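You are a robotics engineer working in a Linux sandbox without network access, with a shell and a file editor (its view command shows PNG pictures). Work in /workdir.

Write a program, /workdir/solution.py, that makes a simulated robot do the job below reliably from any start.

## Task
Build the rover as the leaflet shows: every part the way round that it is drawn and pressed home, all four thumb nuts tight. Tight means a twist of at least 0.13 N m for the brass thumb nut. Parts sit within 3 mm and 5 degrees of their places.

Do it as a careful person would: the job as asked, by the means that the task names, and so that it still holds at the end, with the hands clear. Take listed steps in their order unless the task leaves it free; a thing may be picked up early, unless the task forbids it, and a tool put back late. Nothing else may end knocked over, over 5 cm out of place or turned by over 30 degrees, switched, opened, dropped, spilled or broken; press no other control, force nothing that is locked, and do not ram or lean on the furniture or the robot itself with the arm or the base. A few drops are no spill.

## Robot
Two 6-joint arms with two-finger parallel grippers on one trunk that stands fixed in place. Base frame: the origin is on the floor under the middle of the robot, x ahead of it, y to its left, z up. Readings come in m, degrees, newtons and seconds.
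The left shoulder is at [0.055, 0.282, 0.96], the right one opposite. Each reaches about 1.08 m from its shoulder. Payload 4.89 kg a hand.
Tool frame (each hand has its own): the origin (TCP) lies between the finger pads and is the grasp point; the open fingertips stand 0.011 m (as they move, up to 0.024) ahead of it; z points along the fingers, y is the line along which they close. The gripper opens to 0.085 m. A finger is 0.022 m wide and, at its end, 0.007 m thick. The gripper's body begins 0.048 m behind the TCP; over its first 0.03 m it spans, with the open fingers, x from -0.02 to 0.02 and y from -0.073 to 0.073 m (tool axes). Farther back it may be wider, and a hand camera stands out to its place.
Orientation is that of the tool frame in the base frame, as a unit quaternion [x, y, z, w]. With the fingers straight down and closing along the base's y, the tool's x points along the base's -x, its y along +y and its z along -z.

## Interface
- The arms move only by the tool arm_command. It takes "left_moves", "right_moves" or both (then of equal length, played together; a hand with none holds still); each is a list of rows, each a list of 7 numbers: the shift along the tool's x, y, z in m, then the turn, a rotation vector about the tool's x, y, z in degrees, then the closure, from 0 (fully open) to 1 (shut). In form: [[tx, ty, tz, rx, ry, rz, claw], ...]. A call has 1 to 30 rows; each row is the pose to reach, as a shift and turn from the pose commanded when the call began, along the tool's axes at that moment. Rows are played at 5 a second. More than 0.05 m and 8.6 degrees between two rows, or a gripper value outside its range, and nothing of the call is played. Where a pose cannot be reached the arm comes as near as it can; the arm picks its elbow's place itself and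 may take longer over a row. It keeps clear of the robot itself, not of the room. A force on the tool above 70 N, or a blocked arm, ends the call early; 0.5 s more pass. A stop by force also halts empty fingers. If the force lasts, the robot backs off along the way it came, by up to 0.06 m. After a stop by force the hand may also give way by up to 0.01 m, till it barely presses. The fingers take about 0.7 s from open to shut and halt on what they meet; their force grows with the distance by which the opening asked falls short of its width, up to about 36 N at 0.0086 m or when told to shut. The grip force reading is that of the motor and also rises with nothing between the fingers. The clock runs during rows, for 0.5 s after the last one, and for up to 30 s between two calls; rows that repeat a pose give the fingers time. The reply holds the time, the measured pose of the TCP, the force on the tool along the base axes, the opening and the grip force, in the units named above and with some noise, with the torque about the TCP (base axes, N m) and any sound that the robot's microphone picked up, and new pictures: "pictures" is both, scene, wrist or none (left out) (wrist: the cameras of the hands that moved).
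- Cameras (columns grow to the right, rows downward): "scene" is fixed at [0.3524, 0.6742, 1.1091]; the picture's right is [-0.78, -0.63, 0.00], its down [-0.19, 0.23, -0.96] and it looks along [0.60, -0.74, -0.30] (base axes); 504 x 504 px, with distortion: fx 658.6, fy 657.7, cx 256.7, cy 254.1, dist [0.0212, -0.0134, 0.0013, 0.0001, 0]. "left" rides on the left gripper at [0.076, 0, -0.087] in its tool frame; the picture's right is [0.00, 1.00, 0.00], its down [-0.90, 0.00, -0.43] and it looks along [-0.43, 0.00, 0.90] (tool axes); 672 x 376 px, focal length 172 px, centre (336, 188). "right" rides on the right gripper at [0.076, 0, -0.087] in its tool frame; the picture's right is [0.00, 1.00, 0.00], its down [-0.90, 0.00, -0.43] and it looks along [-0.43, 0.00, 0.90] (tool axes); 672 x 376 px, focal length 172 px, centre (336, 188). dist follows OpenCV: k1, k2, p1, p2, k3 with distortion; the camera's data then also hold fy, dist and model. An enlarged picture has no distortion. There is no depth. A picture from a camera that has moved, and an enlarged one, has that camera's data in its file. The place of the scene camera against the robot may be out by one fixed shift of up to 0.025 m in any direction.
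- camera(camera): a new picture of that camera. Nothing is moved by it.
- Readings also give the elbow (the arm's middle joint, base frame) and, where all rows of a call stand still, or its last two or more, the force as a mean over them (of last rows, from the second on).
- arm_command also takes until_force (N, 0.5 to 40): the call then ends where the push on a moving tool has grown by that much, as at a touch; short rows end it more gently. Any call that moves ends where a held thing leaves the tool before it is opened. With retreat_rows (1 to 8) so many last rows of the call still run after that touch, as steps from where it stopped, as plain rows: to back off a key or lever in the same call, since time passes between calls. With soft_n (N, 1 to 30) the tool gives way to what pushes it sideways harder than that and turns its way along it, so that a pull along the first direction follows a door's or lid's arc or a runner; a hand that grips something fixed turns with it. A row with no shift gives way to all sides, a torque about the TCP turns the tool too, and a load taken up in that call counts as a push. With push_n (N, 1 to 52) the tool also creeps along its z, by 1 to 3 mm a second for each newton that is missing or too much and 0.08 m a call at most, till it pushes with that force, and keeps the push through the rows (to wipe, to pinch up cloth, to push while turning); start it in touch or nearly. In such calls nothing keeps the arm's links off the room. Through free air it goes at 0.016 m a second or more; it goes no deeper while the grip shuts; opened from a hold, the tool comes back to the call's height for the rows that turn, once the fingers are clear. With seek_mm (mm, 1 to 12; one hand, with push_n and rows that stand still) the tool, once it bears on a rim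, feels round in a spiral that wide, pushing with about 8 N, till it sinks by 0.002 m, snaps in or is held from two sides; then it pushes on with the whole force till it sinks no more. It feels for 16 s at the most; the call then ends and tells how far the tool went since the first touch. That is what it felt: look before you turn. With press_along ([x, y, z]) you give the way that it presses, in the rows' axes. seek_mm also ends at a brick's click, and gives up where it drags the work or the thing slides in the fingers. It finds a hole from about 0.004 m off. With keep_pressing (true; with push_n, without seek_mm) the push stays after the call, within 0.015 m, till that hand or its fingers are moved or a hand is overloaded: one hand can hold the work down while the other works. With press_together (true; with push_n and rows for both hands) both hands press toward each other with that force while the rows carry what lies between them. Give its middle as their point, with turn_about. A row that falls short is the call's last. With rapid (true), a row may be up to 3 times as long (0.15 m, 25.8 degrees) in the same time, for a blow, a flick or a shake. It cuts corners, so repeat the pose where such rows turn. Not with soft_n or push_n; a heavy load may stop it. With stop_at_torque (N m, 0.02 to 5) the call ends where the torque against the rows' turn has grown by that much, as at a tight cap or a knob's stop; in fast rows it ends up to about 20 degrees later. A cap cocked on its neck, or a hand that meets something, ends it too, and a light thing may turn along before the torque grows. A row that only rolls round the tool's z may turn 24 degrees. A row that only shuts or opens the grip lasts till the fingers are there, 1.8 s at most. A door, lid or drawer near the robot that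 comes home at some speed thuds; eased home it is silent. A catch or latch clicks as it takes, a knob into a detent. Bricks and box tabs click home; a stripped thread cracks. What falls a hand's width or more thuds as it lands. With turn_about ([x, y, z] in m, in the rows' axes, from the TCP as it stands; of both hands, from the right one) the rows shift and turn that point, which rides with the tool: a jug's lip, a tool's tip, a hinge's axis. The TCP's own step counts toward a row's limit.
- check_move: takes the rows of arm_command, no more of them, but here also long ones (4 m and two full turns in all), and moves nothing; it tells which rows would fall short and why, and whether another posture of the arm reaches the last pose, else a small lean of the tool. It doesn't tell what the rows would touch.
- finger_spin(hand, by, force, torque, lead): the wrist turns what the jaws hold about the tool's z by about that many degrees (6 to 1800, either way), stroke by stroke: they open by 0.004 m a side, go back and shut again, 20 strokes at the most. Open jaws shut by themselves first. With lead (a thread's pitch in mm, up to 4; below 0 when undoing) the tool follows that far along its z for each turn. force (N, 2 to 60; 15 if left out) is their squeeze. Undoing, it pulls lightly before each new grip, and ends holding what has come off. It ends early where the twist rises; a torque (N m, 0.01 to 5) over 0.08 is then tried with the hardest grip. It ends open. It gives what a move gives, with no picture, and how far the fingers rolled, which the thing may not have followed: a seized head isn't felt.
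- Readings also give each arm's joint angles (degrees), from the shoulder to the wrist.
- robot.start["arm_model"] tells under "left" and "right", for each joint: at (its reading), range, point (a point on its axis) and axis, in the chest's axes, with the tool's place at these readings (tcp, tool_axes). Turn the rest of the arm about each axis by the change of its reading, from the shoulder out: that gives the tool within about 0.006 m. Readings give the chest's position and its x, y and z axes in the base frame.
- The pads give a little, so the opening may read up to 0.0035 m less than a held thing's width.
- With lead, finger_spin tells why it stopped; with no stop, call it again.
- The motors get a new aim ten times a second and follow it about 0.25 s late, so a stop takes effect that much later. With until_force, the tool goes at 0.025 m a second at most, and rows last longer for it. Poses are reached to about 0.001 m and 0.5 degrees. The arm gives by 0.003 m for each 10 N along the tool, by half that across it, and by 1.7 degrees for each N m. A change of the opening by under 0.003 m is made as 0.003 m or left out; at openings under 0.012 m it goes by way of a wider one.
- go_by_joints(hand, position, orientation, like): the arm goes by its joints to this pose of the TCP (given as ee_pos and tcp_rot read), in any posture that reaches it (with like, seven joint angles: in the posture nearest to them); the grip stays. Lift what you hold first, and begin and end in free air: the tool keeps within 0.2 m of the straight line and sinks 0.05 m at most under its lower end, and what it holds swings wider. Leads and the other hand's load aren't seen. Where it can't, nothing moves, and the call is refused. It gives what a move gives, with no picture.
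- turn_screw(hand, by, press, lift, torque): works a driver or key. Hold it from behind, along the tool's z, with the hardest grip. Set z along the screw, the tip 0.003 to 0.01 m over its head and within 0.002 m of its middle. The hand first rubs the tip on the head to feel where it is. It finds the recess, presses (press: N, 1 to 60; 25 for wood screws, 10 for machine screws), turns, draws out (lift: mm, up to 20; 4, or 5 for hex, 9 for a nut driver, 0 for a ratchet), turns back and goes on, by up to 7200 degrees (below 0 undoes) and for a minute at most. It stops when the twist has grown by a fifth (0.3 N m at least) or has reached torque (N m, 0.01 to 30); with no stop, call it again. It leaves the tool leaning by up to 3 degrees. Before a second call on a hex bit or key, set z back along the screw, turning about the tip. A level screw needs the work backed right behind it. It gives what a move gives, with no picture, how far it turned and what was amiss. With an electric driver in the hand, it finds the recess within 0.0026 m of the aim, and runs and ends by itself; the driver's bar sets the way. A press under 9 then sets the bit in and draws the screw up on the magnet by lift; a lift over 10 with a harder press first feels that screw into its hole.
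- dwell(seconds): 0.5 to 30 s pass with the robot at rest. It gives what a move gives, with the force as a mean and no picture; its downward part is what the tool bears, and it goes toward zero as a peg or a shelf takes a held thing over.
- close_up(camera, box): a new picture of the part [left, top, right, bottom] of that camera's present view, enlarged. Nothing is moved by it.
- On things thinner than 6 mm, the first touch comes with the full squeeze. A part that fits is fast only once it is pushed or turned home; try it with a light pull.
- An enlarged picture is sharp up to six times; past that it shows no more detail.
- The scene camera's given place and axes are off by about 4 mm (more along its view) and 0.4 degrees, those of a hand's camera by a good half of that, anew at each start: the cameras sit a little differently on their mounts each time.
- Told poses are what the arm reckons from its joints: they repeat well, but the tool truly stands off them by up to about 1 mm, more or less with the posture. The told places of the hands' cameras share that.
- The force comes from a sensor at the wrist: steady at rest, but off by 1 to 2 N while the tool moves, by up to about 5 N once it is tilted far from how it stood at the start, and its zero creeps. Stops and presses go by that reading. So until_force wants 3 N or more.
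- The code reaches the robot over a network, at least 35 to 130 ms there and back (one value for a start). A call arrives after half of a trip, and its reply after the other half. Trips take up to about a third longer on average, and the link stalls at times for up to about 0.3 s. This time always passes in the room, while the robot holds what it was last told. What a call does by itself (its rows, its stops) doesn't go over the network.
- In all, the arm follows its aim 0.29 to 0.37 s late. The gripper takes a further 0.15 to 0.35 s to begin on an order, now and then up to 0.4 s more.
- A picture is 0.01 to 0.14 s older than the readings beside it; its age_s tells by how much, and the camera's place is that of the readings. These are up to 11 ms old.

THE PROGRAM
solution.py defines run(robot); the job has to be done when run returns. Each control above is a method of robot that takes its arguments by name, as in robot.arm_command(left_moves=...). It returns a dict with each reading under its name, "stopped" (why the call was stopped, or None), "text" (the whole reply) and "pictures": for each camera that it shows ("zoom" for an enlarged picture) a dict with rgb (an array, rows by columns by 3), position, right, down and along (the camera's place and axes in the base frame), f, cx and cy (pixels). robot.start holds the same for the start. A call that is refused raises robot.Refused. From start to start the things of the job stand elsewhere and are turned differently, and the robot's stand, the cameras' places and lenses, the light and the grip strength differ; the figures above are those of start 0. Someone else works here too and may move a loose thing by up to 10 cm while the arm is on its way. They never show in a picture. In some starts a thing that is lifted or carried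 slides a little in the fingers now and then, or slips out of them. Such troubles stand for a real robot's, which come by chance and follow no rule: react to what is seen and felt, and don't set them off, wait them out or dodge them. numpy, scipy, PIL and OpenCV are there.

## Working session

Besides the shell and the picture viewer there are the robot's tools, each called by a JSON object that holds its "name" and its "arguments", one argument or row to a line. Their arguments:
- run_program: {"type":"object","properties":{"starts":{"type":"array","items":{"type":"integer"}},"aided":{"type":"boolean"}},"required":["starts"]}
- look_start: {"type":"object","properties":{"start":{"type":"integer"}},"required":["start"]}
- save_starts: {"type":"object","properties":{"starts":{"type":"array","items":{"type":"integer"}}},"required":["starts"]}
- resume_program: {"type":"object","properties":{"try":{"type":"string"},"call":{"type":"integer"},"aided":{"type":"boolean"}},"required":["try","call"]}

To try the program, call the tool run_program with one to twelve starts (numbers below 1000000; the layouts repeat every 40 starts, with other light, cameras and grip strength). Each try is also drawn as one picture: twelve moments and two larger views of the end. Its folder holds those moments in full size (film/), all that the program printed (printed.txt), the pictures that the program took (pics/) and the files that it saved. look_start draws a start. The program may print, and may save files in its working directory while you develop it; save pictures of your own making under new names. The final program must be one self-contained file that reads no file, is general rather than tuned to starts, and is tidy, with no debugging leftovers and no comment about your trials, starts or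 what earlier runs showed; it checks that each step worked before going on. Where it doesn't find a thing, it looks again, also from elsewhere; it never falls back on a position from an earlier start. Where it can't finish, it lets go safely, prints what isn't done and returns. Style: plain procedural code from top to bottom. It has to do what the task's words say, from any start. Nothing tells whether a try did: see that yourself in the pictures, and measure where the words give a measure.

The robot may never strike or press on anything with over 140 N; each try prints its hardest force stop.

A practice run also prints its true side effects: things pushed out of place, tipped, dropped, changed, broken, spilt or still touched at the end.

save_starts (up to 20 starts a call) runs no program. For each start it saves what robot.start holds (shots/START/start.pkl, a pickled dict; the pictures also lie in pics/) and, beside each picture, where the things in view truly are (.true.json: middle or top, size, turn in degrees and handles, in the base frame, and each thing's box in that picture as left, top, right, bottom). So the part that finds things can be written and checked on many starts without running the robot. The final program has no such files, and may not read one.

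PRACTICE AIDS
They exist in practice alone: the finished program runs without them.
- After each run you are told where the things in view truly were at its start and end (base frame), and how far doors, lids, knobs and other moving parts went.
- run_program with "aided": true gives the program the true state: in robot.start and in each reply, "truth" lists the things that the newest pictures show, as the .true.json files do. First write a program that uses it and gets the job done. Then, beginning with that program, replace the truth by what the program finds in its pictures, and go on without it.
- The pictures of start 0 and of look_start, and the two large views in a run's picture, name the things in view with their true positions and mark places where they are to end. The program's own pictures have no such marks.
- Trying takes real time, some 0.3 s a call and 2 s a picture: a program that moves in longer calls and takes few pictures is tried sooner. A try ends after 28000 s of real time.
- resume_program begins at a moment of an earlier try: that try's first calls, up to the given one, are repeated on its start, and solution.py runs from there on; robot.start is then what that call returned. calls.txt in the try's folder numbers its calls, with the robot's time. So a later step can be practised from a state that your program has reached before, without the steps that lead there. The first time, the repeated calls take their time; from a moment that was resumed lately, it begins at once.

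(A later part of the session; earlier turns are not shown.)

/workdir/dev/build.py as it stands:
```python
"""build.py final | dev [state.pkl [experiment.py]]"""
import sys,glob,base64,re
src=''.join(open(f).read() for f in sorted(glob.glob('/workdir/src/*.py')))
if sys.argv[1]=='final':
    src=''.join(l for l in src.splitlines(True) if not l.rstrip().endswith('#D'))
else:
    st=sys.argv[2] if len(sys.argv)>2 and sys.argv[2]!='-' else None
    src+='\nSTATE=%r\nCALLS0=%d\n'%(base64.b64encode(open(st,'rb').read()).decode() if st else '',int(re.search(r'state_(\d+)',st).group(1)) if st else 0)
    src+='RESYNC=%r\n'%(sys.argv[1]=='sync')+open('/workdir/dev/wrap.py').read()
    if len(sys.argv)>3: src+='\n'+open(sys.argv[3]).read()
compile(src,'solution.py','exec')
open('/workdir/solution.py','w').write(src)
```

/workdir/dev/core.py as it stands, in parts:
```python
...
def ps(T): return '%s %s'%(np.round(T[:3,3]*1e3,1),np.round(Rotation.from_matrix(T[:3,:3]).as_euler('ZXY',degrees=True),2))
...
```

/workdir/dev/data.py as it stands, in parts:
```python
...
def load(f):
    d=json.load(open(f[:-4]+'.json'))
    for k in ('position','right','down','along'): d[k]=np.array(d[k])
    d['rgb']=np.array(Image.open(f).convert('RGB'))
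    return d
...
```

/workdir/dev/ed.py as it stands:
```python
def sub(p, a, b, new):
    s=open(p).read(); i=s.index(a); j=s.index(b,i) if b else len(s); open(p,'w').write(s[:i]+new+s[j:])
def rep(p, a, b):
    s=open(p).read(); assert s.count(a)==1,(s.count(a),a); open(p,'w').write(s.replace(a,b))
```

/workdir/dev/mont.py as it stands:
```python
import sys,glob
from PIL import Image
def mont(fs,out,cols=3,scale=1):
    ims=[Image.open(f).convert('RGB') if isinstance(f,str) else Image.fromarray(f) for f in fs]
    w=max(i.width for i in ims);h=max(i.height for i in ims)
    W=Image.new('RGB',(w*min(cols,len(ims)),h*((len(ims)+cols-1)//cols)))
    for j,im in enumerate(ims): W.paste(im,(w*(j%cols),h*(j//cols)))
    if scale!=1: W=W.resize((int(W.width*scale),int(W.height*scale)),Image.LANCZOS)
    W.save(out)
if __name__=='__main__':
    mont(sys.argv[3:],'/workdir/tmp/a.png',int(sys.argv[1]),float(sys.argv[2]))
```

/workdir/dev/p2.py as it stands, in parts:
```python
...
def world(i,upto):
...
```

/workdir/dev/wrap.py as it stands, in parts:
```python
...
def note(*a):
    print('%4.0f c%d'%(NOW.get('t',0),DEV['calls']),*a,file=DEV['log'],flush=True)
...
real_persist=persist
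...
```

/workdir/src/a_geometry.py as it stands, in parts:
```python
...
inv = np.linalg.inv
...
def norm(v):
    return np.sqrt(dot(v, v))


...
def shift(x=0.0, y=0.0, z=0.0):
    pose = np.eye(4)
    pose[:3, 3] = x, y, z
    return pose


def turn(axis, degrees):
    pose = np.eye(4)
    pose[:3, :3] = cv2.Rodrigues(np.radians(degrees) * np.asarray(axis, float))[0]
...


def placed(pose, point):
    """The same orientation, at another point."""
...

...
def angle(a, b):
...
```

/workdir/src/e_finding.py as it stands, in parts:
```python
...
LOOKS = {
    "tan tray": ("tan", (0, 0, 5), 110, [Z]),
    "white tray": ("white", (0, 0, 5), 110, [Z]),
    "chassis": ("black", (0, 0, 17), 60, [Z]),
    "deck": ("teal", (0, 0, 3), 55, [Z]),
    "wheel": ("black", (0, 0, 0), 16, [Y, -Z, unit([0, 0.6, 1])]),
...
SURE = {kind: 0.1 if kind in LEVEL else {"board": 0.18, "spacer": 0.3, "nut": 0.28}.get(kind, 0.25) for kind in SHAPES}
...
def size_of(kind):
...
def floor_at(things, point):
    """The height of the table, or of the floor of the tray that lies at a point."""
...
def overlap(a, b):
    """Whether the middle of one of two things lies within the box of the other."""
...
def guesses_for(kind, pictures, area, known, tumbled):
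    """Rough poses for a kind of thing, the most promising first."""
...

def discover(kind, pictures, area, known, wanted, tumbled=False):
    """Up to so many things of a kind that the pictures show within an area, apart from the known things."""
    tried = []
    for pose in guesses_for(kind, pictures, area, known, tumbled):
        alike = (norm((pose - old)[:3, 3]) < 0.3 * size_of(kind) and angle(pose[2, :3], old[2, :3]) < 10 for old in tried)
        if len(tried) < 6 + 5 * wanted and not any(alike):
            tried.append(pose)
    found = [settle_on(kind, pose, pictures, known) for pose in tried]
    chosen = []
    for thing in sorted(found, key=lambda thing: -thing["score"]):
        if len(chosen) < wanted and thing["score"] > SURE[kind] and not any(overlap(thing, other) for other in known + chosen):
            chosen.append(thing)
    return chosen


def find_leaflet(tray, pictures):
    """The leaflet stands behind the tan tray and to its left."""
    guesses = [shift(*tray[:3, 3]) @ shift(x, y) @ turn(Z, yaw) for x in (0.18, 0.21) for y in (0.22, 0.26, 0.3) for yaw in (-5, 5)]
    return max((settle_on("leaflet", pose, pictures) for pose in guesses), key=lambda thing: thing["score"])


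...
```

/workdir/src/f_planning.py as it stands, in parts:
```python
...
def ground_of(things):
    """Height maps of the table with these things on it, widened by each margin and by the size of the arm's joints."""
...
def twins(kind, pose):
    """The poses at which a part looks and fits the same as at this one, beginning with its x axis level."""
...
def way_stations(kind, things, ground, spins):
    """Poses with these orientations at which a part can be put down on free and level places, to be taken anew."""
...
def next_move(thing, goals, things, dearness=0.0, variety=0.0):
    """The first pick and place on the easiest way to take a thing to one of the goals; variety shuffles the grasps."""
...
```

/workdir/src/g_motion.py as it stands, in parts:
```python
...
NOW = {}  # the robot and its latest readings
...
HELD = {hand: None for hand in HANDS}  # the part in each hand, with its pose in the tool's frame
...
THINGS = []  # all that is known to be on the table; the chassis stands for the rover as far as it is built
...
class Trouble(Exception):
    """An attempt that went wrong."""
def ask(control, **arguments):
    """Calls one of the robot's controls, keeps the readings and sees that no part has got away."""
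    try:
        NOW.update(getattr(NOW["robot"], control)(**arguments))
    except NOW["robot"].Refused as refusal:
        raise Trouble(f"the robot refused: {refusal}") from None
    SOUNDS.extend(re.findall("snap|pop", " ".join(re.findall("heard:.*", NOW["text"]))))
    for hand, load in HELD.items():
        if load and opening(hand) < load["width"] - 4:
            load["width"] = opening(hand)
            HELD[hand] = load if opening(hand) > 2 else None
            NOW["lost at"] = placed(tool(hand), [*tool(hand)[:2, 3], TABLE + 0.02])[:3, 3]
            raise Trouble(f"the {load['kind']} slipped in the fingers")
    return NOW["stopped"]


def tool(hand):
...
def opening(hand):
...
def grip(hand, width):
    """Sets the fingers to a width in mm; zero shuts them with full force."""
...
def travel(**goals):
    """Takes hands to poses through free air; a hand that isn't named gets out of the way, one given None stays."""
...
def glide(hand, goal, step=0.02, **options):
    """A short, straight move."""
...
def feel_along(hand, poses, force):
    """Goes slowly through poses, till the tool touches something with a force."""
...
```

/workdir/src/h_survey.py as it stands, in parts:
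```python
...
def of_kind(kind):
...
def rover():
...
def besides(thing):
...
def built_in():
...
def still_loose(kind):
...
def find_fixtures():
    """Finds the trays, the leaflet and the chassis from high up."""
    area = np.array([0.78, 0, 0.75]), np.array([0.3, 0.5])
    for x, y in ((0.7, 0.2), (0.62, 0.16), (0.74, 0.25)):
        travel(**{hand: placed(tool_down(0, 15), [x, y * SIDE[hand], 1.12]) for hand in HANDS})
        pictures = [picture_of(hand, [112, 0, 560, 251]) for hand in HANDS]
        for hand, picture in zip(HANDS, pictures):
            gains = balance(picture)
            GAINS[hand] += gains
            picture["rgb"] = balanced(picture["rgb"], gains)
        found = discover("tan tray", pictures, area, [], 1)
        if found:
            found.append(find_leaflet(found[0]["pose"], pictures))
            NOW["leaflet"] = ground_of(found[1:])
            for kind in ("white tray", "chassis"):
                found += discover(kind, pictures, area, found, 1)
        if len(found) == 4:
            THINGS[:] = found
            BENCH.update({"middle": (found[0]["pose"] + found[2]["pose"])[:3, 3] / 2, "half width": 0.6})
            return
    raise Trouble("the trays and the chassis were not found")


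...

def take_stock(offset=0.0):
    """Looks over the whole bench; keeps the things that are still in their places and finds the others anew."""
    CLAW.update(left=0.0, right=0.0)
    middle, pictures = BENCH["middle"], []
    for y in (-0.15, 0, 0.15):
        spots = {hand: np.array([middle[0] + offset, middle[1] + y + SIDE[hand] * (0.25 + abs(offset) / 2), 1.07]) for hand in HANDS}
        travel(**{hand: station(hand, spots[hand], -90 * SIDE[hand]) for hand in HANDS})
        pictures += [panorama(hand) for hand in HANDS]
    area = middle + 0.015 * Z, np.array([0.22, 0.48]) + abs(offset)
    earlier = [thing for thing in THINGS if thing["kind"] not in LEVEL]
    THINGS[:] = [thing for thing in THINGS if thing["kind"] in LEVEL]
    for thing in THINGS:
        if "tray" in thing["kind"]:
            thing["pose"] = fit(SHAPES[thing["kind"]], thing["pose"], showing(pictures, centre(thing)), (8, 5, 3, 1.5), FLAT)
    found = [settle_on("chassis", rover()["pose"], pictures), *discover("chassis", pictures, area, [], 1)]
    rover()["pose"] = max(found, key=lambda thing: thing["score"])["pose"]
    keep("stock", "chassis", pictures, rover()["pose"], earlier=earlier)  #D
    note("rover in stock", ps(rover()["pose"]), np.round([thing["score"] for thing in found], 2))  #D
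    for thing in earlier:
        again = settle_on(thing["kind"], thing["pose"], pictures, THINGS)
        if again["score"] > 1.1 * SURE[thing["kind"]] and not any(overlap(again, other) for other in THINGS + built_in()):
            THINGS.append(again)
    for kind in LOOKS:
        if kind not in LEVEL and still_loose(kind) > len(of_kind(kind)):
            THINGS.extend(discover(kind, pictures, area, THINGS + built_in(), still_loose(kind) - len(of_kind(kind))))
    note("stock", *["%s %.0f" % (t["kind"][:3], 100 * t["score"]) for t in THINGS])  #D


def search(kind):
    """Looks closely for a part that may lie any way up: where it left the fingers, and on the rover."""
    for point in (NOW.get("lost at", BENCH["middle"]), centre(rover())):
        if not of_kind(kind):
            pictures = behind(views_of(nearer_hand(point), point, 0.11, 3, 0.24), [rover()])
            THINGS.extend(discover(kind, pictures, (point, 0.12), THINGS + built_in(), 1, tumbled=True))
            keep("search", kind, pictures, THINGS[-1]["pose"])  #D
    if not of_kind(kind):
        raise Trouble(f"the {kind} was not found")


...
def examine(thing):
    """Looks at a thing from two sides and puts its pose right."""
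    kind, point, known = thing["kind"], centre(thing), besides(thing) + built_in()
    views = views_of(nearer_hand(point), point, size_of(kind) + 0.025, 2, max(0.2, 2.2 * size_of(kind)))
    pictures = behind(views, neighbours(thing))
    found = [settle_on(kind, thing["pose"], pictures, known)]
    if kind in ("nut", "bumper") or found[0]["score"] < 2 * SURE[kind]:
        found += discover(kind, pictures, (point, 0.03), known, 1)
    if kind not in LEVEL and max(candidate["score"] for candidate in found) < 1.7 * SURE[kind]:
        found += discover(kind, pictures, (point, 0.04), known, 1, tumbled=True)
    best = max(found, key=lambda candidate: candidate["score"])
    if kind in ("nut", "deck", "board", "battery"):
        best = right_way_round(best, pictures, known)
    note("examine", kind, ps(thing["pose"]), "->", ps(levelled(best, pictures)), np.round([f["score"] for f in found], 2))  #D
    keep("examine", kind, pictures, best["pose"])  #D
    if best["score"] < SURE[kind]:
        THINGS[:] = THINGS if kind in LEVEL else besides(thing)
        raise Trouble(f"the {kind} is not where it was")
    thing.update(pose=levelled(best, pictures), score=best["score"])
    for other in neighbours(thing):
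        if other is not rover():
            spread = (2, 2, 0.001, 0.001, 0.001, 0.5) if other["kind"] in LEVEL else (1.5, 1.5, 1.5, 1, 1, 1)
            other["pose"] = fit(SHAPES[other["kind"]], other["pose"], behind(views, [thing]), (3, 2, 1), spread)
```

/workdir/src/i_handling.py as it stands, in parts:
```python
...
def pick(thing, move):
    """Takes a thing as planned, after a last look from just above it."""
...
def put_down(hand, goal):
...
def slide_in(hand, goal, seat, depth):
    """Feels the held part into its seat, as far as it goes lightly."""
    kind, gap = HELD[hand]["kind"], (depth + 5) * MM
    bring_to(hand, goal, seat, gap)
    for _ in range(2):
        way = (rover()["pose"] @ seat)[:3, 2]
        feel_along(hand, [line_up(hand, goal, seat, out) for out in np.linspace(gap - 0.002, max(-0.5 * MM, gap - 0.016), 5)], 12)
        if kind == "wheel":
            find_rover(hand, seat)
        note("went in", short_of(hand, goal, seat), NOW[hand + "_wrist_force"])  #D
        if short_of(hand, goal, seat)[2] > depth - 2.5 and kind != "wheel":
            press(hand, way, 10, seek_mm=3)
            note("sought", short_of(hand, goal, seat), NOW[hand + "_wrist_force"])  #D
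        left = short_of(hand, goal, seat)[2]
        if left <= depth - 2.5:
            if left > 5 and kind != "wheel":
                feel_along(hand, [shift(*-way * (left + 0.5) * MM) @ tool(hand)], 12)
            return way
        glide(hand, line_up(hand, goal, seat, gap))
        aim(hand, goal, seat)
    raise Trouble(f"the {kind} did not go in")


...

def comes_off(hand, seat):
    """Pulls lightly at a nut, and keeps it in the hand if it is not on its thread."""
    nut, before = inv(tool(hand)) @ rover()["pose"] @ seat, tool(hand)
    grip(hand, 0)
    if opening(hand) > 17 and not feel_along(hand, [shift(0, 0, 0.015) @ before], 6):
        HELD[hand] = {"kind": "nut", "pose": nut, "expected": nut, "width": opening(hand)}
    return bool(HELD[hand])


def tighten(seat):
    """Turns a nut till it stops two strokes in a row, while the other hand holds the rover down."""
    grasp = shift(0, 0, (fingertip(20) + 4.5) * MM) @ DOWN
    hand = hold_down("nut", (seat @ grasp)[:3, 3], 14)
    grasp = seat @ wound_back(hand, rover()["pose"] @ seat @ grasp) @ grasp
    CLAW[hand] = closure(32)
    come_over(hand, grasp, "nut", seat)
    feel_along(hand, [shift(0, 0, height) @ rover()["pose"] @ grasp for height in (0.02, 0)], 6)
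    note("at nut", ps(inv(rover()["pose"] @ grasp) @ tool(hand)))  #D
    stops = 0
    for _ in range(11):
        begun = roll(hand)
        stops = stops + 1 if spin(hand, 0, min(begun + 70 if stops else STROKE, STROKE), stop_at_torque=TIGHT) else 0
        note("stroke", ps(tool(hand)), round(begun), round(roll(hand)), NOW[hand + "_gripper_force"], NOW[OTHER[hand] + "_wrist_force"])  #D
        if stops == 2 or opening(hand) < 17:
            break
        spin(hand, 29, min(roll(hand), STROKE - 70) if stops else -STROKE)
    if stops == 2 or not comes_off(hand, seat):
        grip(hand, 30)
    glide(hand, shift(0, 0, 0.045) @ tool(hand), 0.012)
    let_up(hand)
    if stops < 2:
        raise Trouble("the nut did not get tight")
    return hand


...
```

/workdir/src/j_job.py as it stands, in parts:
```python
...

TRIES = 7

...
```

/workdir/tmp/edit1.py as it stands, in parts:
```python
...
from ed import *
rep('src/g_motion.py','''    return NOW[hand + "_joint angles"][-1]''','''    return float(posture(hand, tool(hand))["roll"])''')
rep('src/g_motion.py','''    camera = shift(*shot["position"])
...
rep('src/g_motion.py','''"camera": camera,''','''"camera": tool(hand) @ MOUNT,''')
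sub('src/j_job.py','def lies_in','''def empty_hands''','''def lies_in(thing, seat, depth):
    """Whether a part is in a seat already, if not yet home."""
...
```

```bash
cd /workdir && cat > tmp/e.py <<'EOF'
import sys; sys.path.insert(0,'dev')
from ed import *
p='src/e_finding.py'
sub(p,'def discover(','def find_leaflet','''def candidates(kind, pictures, area, known, wanted, tumbled=False):
    """What may be things of a kind within an area, apart from the known things; the best borne out come first."""
    tried = []
    for pose in guesses_for(kind, pictures, area, known, tumbled):
        alike = (norm((pose - old)[:3, 3]) < 0.3 * size_of(kind) and angle(pose[2, :3], old[2, :3]) < 10 for old in tried)
        if len(tried) < 6 + 5 * wanted and not any(alike):
            tried.append(pose)
    found = []
    for thing in sorted((settle_on(kind, pose, pictures, known) for pose in tried), key=lambda thing: -thing["score"]):
        if not any(overlap(thing, other) for other in known + found):
            found.append(thing)
    return found


def discover(kind, pictures, area, known, tumbled=False):
    """A list with the one thing of a kind that the pictures show best, or an empty one."""
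    return [thing for thing in candidates(kind, pictures, area, known, 1, tumbled)[:1] if thing["score"] > SURE[kind]]


''')
p='src/h_survey.py'
rep(p,'found = discover("tan tray", pictures, area, [], 1)','found = discover("tan tray", pictures, area, [])')
rep(p,'discover(kind, pictures, area, found, 1)','discover(kind, pictures, area, found)')
rep(p,'discover("chassis", pictures, area, [], 1)','discover("chassis", pictures, area, [])')
rep(p,'THINGS + built_in(), 1, tumbled=True))','THINGS + built_in(), tumbled=True))')
rep(p,'(point, 0.03), known, 1)','(point, 0.03), known)')
rep(p,'(point, 0.04), known, 1, tumbled=True)','(point, 0.04), known, tumbled=True)')
sub(p,'    for thing in earlier:\n','def search','''    doubtful = admit([settle_on(thing["kind"], thing["pose"], pictures, THINGS) for thing in earlier])
    for kind in LOOKS:
        if missing(kind):
            doubtful += admit(candidates(kind, pictures, area, THINGS + built_in(), missing(kind) + 1))[:4]
    note("stock", *["%s %.0f" % (t["kind"][:3], 100 * t["score"]) for t in THINGS], "| doubtful", *["%s %.0f" % (t["kind"][:3], 100 * t["score"]) for t in doubtful if is_new(t)])  #D
    for thing in doubtful:
        if is_new(thing):
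            THINGS.append(thing)
            try:
                examine(thing)
            except Trouble:
                THINGS[:] = besides(thing)


''')
rep(p,'''def take_stock(''','''def missing(kind):
    return still_loose(kind) - len(of_kind(kind))


def is_new(thing):
    return missing(thing["kind"]) > 0 and not any(overlap(thing, other) for other in THINGS + built_in())


def admit(things):
    """Counts in the things that are well borne out; returns those that are worth a closer look."""
    for thing in things:
        if thing["score"] > 1.15 * SURE[thing["kind"]] and is_new(thing):
            THINGS.append(thing)
    return [thing for thing in things if thing["score"] > 0.65 * SURE[thing["kind"]] and is_new(thing)]


def take_stock(''')
p='src/i_handling.py'
rep(p,'''        if left <= depth - 2.5:''','''        if left <= depth - (1.4 if kind == "wheel" else 2.5):''')
sub(p,'def comes_off','def tighten','''def comes_off(hand, seat, grasp):
    """Pulls lightly at a nut, and keeps it in the hand if it is not on its thread."""
    grip(hand, 30)
    glide(hand, placed(tool(hand), (rover()["pose"] @ grasp)[:3, 3]))
    nut, before = inv(tool(hand)) @ rover()["pose"] @ seat, tool(hand)
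    grip(hand, 0)
    if opening(hand) > 17 and not feel_along(hand, [shift(0, 0, 0.015) @ before], 6):
        HELD[hand] = {"kind": "nut", "pose": nut, "expected": nut, "width": opening(hand)}
    return bool(HELD[hand])


''')
rep(p,'not comes_off(hand, seat)','not comes_off(hand, seat, grasp)')
p='src/g_motion.py'
rep(p,'''            load["width"] = opening(hand)
''','''            NOW.update(NOW["robot"].dwell(seconds=1))
            load["width"] = opening(hand)
''')
p='src/j_job.py'
rep(p,'TRIES = 7','TRIES = 10')
EOF
python tmp/e.py; grep -n "discover(" src/*.py dev/f1.py; sed -n '/^def take_stock/,/^def nearer/p' src/h_survey.py
```

```text
src/e_finding.py:273:def discover(kind, pictures, area, known, tumbled=False):
src/h_survey.py:53:        found = discover("tan tray", pictures, area, [])
src/h_survey.py:58:                found += discover(kind, pictures, area, found)
src/h_survey.py:118:    found = [settle_on("chassis", rover()["pose"], pictures), *discover("chassis", pictures, area, [])]
src/h_survey.py:141:            THINGS.extend(discover(kind, pictures, (point, 0.12), THINGS + built_in(), tumbled=True))
src/h_survey.py:167:        found += discover(kind, pictures, (point, 0.03), known)
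src/h_survey.py:169:        found += discover(kind, pictures, (point, 0.04), known, tumbled=True)
dev/f1.py:7:    W+=discover('tan tray',P[:2],area,W,1); lf=find_leaflet(W[0]['pose'],P[:2])
dev/f1.py:8:    for kind in LEVEL[1:3]: W+=discover(kind,P[:2],area,W+[lf],1)
dev/f1.py:18:        c=discover(kind,P[2:],area,W,COUNT[kind]+1); W+=c[:COUNT[kind]]
def take_stock(offset=0.0):
    """Looks over the whole bench; keeps the things that are still in their places and finds the others anew."""
    CLAW.update(left=0.0, right=0.0)
    middle, pictures = BENCH["middle"], []
    for y in (-0.15, 0, 0.15):
        spots = {hand: np.array([middle[0] + offset, middle[1] + y + SIDE[hand] * (0.25 + abs(offset) / 2), 1.07]) for hand in HANDS}
        travel(**{hand: station(hand, spots[hand], -90 * SIDE[hand]) for hand in HANDS})
        pictures += [panorama(hand) for hand in HANDS]
    area = middle + 0.015 * Z, np.array([0.22, 0.48]) + abs(offset)
    earlier = [thing for thing in THINGS if thing["kind"] not in LEVEL]
    THINGS[:] = [thing for thing in THINGS if thing["kind"] in LEVEL]
    for thing in THINGS:
        if "tray" in thing["kind"]:
            thing["pose"] = fit(SHAPES[thing["kind"]], thing["pose"], showing(pictures, centre(thing)), (8, 5, 3, 1.5), FLAT)
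    found = [settle_on("chassis", rover()["pose"], pictures), *discover("chassis", pictures, area, [])]
    rover()["pose"] = max(found, key=lambda thing: thing["score"])["pose"]
    keep("stock", "chassis", pictures, rover()["pose"], earlier=earlier)  #D
    note("rover in stock", ps(rover()["pose"]), np.round([thing["score"] for thing in found], 2))  #D
    doubtful = admit([settle_on(thing["kind"], thing["pose"], pictures, THINGS) for thing in earlier])
    for kind in LOOKS:
        if missing(kind):
            doubtful += admit(candidates(kind, pictures, area, THINGS + built_in(), missing(kind) + 1))[:4]
    note("stock", *["%s %.0f" % (t["kind"][:3], 100 * t["score"]) for t in THINGS], "| doubtful", *["%s %.0f" % (t["kind"][:3], 100 * t["score"]) for t in doubtful if is_new(t)])  #D
    for thing in doubtful:
        if is_new(thing):
            THINGS.append(thing)
            try:
                examine(thing)
            except Trouble:
                THINGS[:] = besides(thing)


def search(kind):
    """Looks closely for a part that may lie any way up: where it left the fingers, and on the rover."""
    for point in (NOW.get("lost at", BENCH["middle"]), centre(rover())):
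        if not of_kind(kind):
            pictures = behind(views_of(nearer_hand(point), point, 0.11, 3, 0.24), [rover()])
            THINGS.extend(discover(kind, pictures, (point, 0.12), THINGS + built_in(), tumbled=True))
            keep("search", kind, pictures, THINGS[-1]["pose"])  #D
    if not of_kind(kind):
        raise Trouble(f"the {kind} was not found")


def nearer_hand(point):
```

```bash
cd /workdir && cat > dev/x2.py <<'EOF'
def flip_step(failures):
    search('nut')
    nuts=sorted(of_kind('nut'),key=lambda t:t['pose'][2,2])
    for thing in nuts:
        examine(thing)
    thing=min(of_kind('nut'),key=lambda t:t['pose'][2,2])
    for _ in range(4):
        if thing['pose'][2,2]>0.99: note('UPRIGHT'); return
        goals=[tw for g in way_stations('nut',besides(thing),ground_of(besides(thing)),[np.eye(4)])[::12] for tw in twins('nut',g)]
        move=next_move(thing,goals,THINGS,variety=failures)
        if not move: raise Trouble('no move')
        note("plan", move["hand"], "%.1f" % move["cost"], move["goal"], "tilts", [round(angle((move[k] @ move["grasp"])[:3, 2], -Z)) for k in ("from", "to")], ps(move["grasp"]))
        pick(thing,move); put_down(move['hand'],move['to']); thing=THINGS[-1]; examine(thing)
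def experiment():
    global TRIES
    TRIES=3
    real_persist(get_bearings)
    real_persist(flip_step)
    travel()
EOF
cd dev && cat > p8.py <<'EOF'
from p2 import *
import core
for i in map(int,sys.argv[1:]):
    W,ch,t,goals=world(i,'nut')
    for t in [t for t in W if t['kind']=='nut']:
        f=floor_at(W,t['pose'][:3,3]); old=t['pose']
        t['pose']=shift(*old[:2,3],f+0.011)@turn(X,180); s='%d %s'%(i,np.round(old[:2,3]*1e3)); t0=time.time()
        for k in range(4):
            m=next_move(t,goals,W)
            if m is None: s+=' NONE'; break
            tl=lambda P:angle((P@m['grasp'])[:3,2],-Z)
            s+=' %s%.0f(%.0f/%.0f)'%(m['hand'][0],m['cost'],tl(m['from']),tl(m['to'])); t['pose']=m['to']
            if m['goal'] is not None: break
        print(s,'%.0fs'%(time.time()-t0),flush=True); t['pose']=old
EOF
(python p8.py 0 25 & python p8.py 27 34; wait) 2>&1 | sort
```

```text
0 [ 773. -361.] r28(60/30) l14(60/30) l2(0/0) 7s
0 [ 911. -380.] r30(45/45) r15(30/60) r2(0/0) 7s
0 [ 956. -252.] r28(60/30) l14(60/30) l2(0/0) 7s
0 [ 958. -182.] r29(60/30) l14(60/30) l2(0/0) 7s
25 [ 721. -253.] r29(60/30) r14(60/30) r2(0/0) 7s
25 [1066. -168.] r30(45/45) r15(30/60) r2(0/0) 7s
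25 [869. -50.] r30(45/45) r15(30/60) r2(0/0) 7s
25 [914. -50.] l29(60/30) l14(60/30) l2(0/0) 7s
27 [ 635. -394.] r27(60/30) r14(60/30) l2(0/0) 8s
27 [ 882. -217.] r29(45/45) r14(30/60) r2(0/0) 8s
27 [612.  47.] l28(60/30) l14(60/30) l2(0/0) 9s
27 [711. -48.] r29(45/45) r14(60/30) l2(0/0) 8s
34 [ 669. -217.] r28(60/30) r14(60/30) r2(0/0) 7s
34 [ 717. -132.] r29(45/45) r14(60/30) r2(0/0) 8s
34 [ 719. -250.] r28(60/30) r14(60/30) r2(0/0) 8s
34 [ 751. -306.] r28(60/30) r14(60/30) r2(0/0) 8s
```

```bash
cd /workdir && python - <<'EOF'
import sys; sys.path.insert(0,'dev')
from ed import *
rep('src/j_job.py','    for _ in range(4):\n        examine(thing)','    for _ in range(6):\n        examine(thing)')
EOF
cp solution.py tmp/solution_030.py; python dev/build.py dev - dev/x2.py
```

```text
(no output)
```

{"name": "run_program", "arguments": {
  "starts": [80,105,107,147]
}}

```text
start 80: the program ran to its end; ended at 146 s after 79 calls; force stops 0; side effects: none; picture: runs/031_start80/film.png
truly, at the start (base frame, m): rover chassis middle [0.879, -0.015, 0.767], turned -172.0 degrees; orange nine volt battery middle [0.783, 0.331, 0.753], turned 87.0 degrees; white spacer middle [0.871, 0.236, 0.759], turned 122.0 degrees; white spacer middle [0.842, 0.328, 0.759], turned 159.0 degrees; white spacer middle [0.805, 0.277, 0.759], turned -19.0 degrees; white spacer middle [0.95, 0.143, 0.759], turned -139.0 degrees; teal deck middle [0.957, 0.248, 0.764], turned 0.0 degrees; red-ended gear motor middle [0.807, 0.162, 0.756], turned -90.0 degrees; rover wheel middle [0.807, 0.218, 0.773], turned -93.0 degrees; blue-ended gear motor middle [0.761, -0.077, 0.751], turned 118.0 degrees; rover wheel middle [0.807, -0.258, 0.773], turned -89.0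 degrees; red bumper middle [0.864, -0.2, 0.752], turned 15.0 degrees; brass thumb nut middle [0.958, -0.181, 0.751], turned 72.0 degrees; brass thumb nut middle [0.956, -0.251, 0.75], turned -18.0 degrees; brass thumb nut middle [0.771, -0.36, 0.75], turned -12.0 degrees; brass thumb nut middle [0.912, -0.379, 0.751], turned -166.0 degrees
truly, at the end (base frame, m): rover chassis middle [0.879, -0.015, 0.767], turned -172.0 degrees; orange nine volt battery middle [0.783, 0.331, 0.753], turned 87.0 degrees; white spacer middle [0.871, 0.236, 0.759], turned 122.0 degrees; white spacer middle [0.842, 0.328, 0.759], turned 159.0 degrees; white spacer middle [0.805, 0.277, 0.759], turned -19.0 degrees; white spacer middle [0.95, 0.143, 0.759], turned -139.0 degrees; teal deck middle [0.957, 0.248, 0.764], turned 0.0 degrees; red-ended gear motor middle [0.807, 0.162, 0.756], turned -90.0 degrees; rover wheel middle [0.807, 0.218, 0.773], turned -93.0 degrees; blue-ended gear motor middle [0.761, -0.077, 0.751], turned 118.0 degrees; rover wheel middle [0.807, -0.258, 0.773], turned -89.0 degrees; red bumper middle [0.864, -0.2, 0.752], turned 15.0 degrees; brass thumb nut middle [0.958, -0.181, 0.751], turned 72.0 degrees; brass thumb nut middle [0.956, -0.251, 0.75], turned -18.0 degrees; brass thumb nut middle [0.771, -0.36, 0.75], turned -12.0 degrees; brass thumb nut middle [0.912, -0.379, 0.751], turned -166.0 degrees

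start 105: the program ran to its end; ended at 272 s after 182 calls; force stops 0; side effects: none; picture: runs/031_start105/film.png
truly, at the start (base frame, m): rover chassis middle [0.79, 0.1, 0.767], turned -87.0 degrees; orange nine volt battery middle [0.788, 0.422, 0.753], turned -117.0 degrees; white spacer middle [0.706, 0.357, 0.759], turned 112.0 degrees; white spacer middle [0.721, 0.202, 0.746], turned 78.0 degrees; white spacer middle [0.983, 0.435, 0.754], turned 159.0 degrees; white spacer middle [0.766, 0.23, 0.761], turned 158.0 degrees; teal deck middle [0.907, 0.348, 0.764], turned 0.0 degrees; red-ended gear motor middle [0.757, 0.262, 0.756], turned -90.0 degrees; rover wheel middle [0.757, 0.318, 0.773], turned -93.0 degrees; blue-ended gear motor middle [0.76, -0.042, 0.751], turned -119.0 degrees; rover wheel middle [0.757, -0.158, 0.773], turned -88.0 degrees; red bumper middle [0.84, -0.135, 0.756], turned -90.0 degrees; brass thumb nut middle [0.916, -0.051, 0.745], turned -65.0 degrees; brass thumb nut middle [0.872, -0.051, 0.745], turned -5.0 degrees; brass thumb nut middle [0.722, -0.253, 0.75], turned -88.0 degrees; brass thumb nut middle [1.069, -0.169, 0.745], turned 25.0 degrees
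truly, at the end (base frame, m): rover chassis middle [0.79, 0.1, 0.767], turned -87.0 degrees; orange nine volt battery middle [0.788, 0.422, 0.753], turned -117.0 degrees; white spacer middle [0.706, 0.357, 0.759], turned 112.0 degrees; white spacer middle [0.721, 0.202, 0.746], turned 78.0 degrees; white spacer middle [0.983, 0.435, 0.754], turned 159.0 degrees; white spacer middle [0.766, 0.233, 0.761], turned 158.0 degrees; teal deck middle [0.907, 0.348, 0.764], turned 0.0 degrees; red-ended gear motor middle [0.757, 0.262, 0.756], turned -90.0 degrees; rover wheel middle [0.757, 0.318, 0.773], turned -93.0 degrees; blue-ended gear motor middle [0.76, -0.042, 0.751], turned -119.0 degrees; rover wheel middle [0.757, -0.158, 0.773], turned -88.0 degrees; red bumper middle [0.84, -0.135, 0.756], turned -90.0 degrees; brass thumb nut middle [0.916, -0.051, 0.745], turned -65.0 degrees; brass thumb nut middle [0.872, -0.051, 0.745], turned -5.0 degrees; brass thumb nut middle [0.722, -0.253, 0.75], turned -88.0 degrees; brass thumb nut middle [0.705, 0.002, 0.745], turned -30.0 degrees
Mishap: no move
Mishap: the arm did not get there

start 107: the program ran to its end; ended at 261 s after 180 calls; force stops 0; side effects: none; picture: runs/031_start107/film.png
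truly, at the start (base frame, m): rover chassis middle [0.76, 0.12, 0.767], turned -90.0 degrees; orange nine volt battery middle [0.642, 0.427, 0.753], turned -114.0 degrees; white spacer middle [0.726, 0.359, 0.759], turned 89.0 degrees; white spacer middle [0.842, 0.324, 0.759], turned 11.0 degrees; white spacer middle [0.74, 0.222, 0.754], turned -122.0 degrees; white spacer middle [0.816, 0.309, 0.759], turned -3.0 degrees; teal deck middle [0.846, 0.418, 0.76], turned 92.0 degrees; red-ended gear motor middle [0.644, 0.272, 0.756], turned -85.0 degrees; rover wheel middle [0.639, 0.328, 0.773], turned -86.0 degrees; blue-ended gear motor middle [0.61, -0.102, 0.756], turned -66.0 degrees; rover wheel middle [0.634, -0.161, 0.773], turned -86.0 degrees; red bumper middle [0.716, -0.137, 0.756], turned -89.0 degrees; brass thumb nut middle [0.711, -0.046, 0.745], turned -126.0 degrees; brass thumb nut middle [0.612, 0.048, 0.745], turned -23.0 degrees; brass thumb nut middle [0.633, -0.392, 0.745], turned -143.0 degrees; brass thumb nut middle [0.882, -0.215, 0.745], turned 107.0 degrees
truly, at the end (base frame, m): rover chassis middle [0.76, 0.12, 0.767], turned -90.0 degrees; orange nine volt battery middle [0.642, 0.427, 0.753], turned -114.0 degrees; white spacer middle [0.726, 0.359, 0.759], turned 89.0 degrees; white spacer middle [0.842, 0.324, 0.759], turned 11.0 degrees; white spacer middle [0.74, 0.222, 0.754], turned -122.0 degrees; white spacer middle [0.816, 0.309, 0.759], turned -3.0 degrees; teal deck middle [0.846, 0.418, 0.76], turned 92.0 degrees; red-ended gear motor middle [0.644, 0.272, 0.756], turned -85.0 degrees; rover wheel middle [0.639, 0.328, 0.773], turned -86.0 degrees; blue-ended gear motor middle [0.61, -0.102, 0.756], turned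 -66.0 degrees; rover wheel middle [0.634, -0.161, 0.773], turned -86.0 degrees; red bumper middle [0.716, -0.137, 0.756], turned -89.0 degrees; brass thumb nut middle [0.711, -0.046, 0.745], turned -126.0 degrees; brass thumb nut middle [0.612, 0.048, 0.745], turned -23.0 degrees; brass thumb nut middle [0.581, 0.495, 0.745], turned -27.0 degrees; brass thumb nut middle [0.882, -0.215, 0.745], turned 107.0 degrees
Mishap: the nut slipped in the fingers
Mishap: no move

start 147: the program ran to its end; ended at 163 s after 91 calls; force stops 0; side effects: none; picture: runs/031_start147/film.png
truly, at the start (base frame, m): rover chassis middle [0.76, 0.12, 0.767], turned -90.0 degrees; orange nine volt battery middle [0.642, 0.427, 0.753], turned -114.0 degrees; white spacer middle [0.726, 0.359, 0.759], turned 89.0 degrees; white spacer middle [0.842, 0.324, 0.759], turned 11.0 degrees; white spacer middle [0.74, 0.222, 0.754], turned -122.0 degrees; white spacer middle [0.816, 0.309, 0.759], turned -3.0 degrees; teal deck middle [0.846, 0.418, 0.76], turned 92.0 degrees; red-ended gear motor middle [0.644, 0.272, 0.756], turned -85.0 degrees; rover wheel middle [0.639, 0.328, 0.773], turned -86.0 degrees; blue-ended gear motor middle [0.61, -0.102, 0.756], turned -66.0 degrees; rover wheel middle [0.634, -0.161, 0.773], turned -86.0 degrees; red bumper middle [0.716, -0.137, 0.756], turned -89.0 degrees; brass thumb nut middle [0.711, -0.046, 0.745], turned -126.0 degrees; brass thumb nut middle [0.612, 0.048, 0.745], turned -23.0 degrees; brass thumb nut middle [0.633, -0.392, 0.745], turned -143.0 degrees; brass thumb nut middle [0.882, -0.215, 0.745], turned 107.0 degrees
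truly, at the end (base frame, m): rover chassis middle [0.76, 0.12, 0.767], turned -90.0 degrees; orange nine volt battery middle [0.642, 0.427, 0.753], turned -114.0 degrees; white spacer middle [0.726, 0.359, 0.759], turned 89.0 degrees; white spacer middle [0.842, 0.324, 0.759], turned 11.0 degrees; white spacer middle [0.74, 0.222, 0.754], turned -122.0 degrees; white spacer middle [0.816, 0.309, 0.759], turned -3.0 degrees; teal deck middle [0.846, 0.418, 0.76], turned 92.0 degrees; red-ended gear motor middle [0.644, 0.272, 0.756], turned -85.0 degrees; rover wheel middle [0.639, 0.328, 0.773], turned -86.0 degrees; blue-ended gear motor middle [0.61, -0.102, 0.756], turned -66.0 degrees; rover wheel middle [0.634, -0.161, 0.773], turned -86.0 degrees; red bumper middle [0.716, -0.137, 0.756], turned -89.0 degrees; brass thumb nut middle [0.711, -0.046, 0.745], turned -126.0 degrees; brass thumb nut middle [0.612, 0.048, 0.745], turned -23.0 degrees; brass thumb nut middle [0.584, 0.15, 0.745], turned 175.0 degrees; brass thumb nut middle [0.882, -0.215, 0.745], turned 107.0 degrees
```

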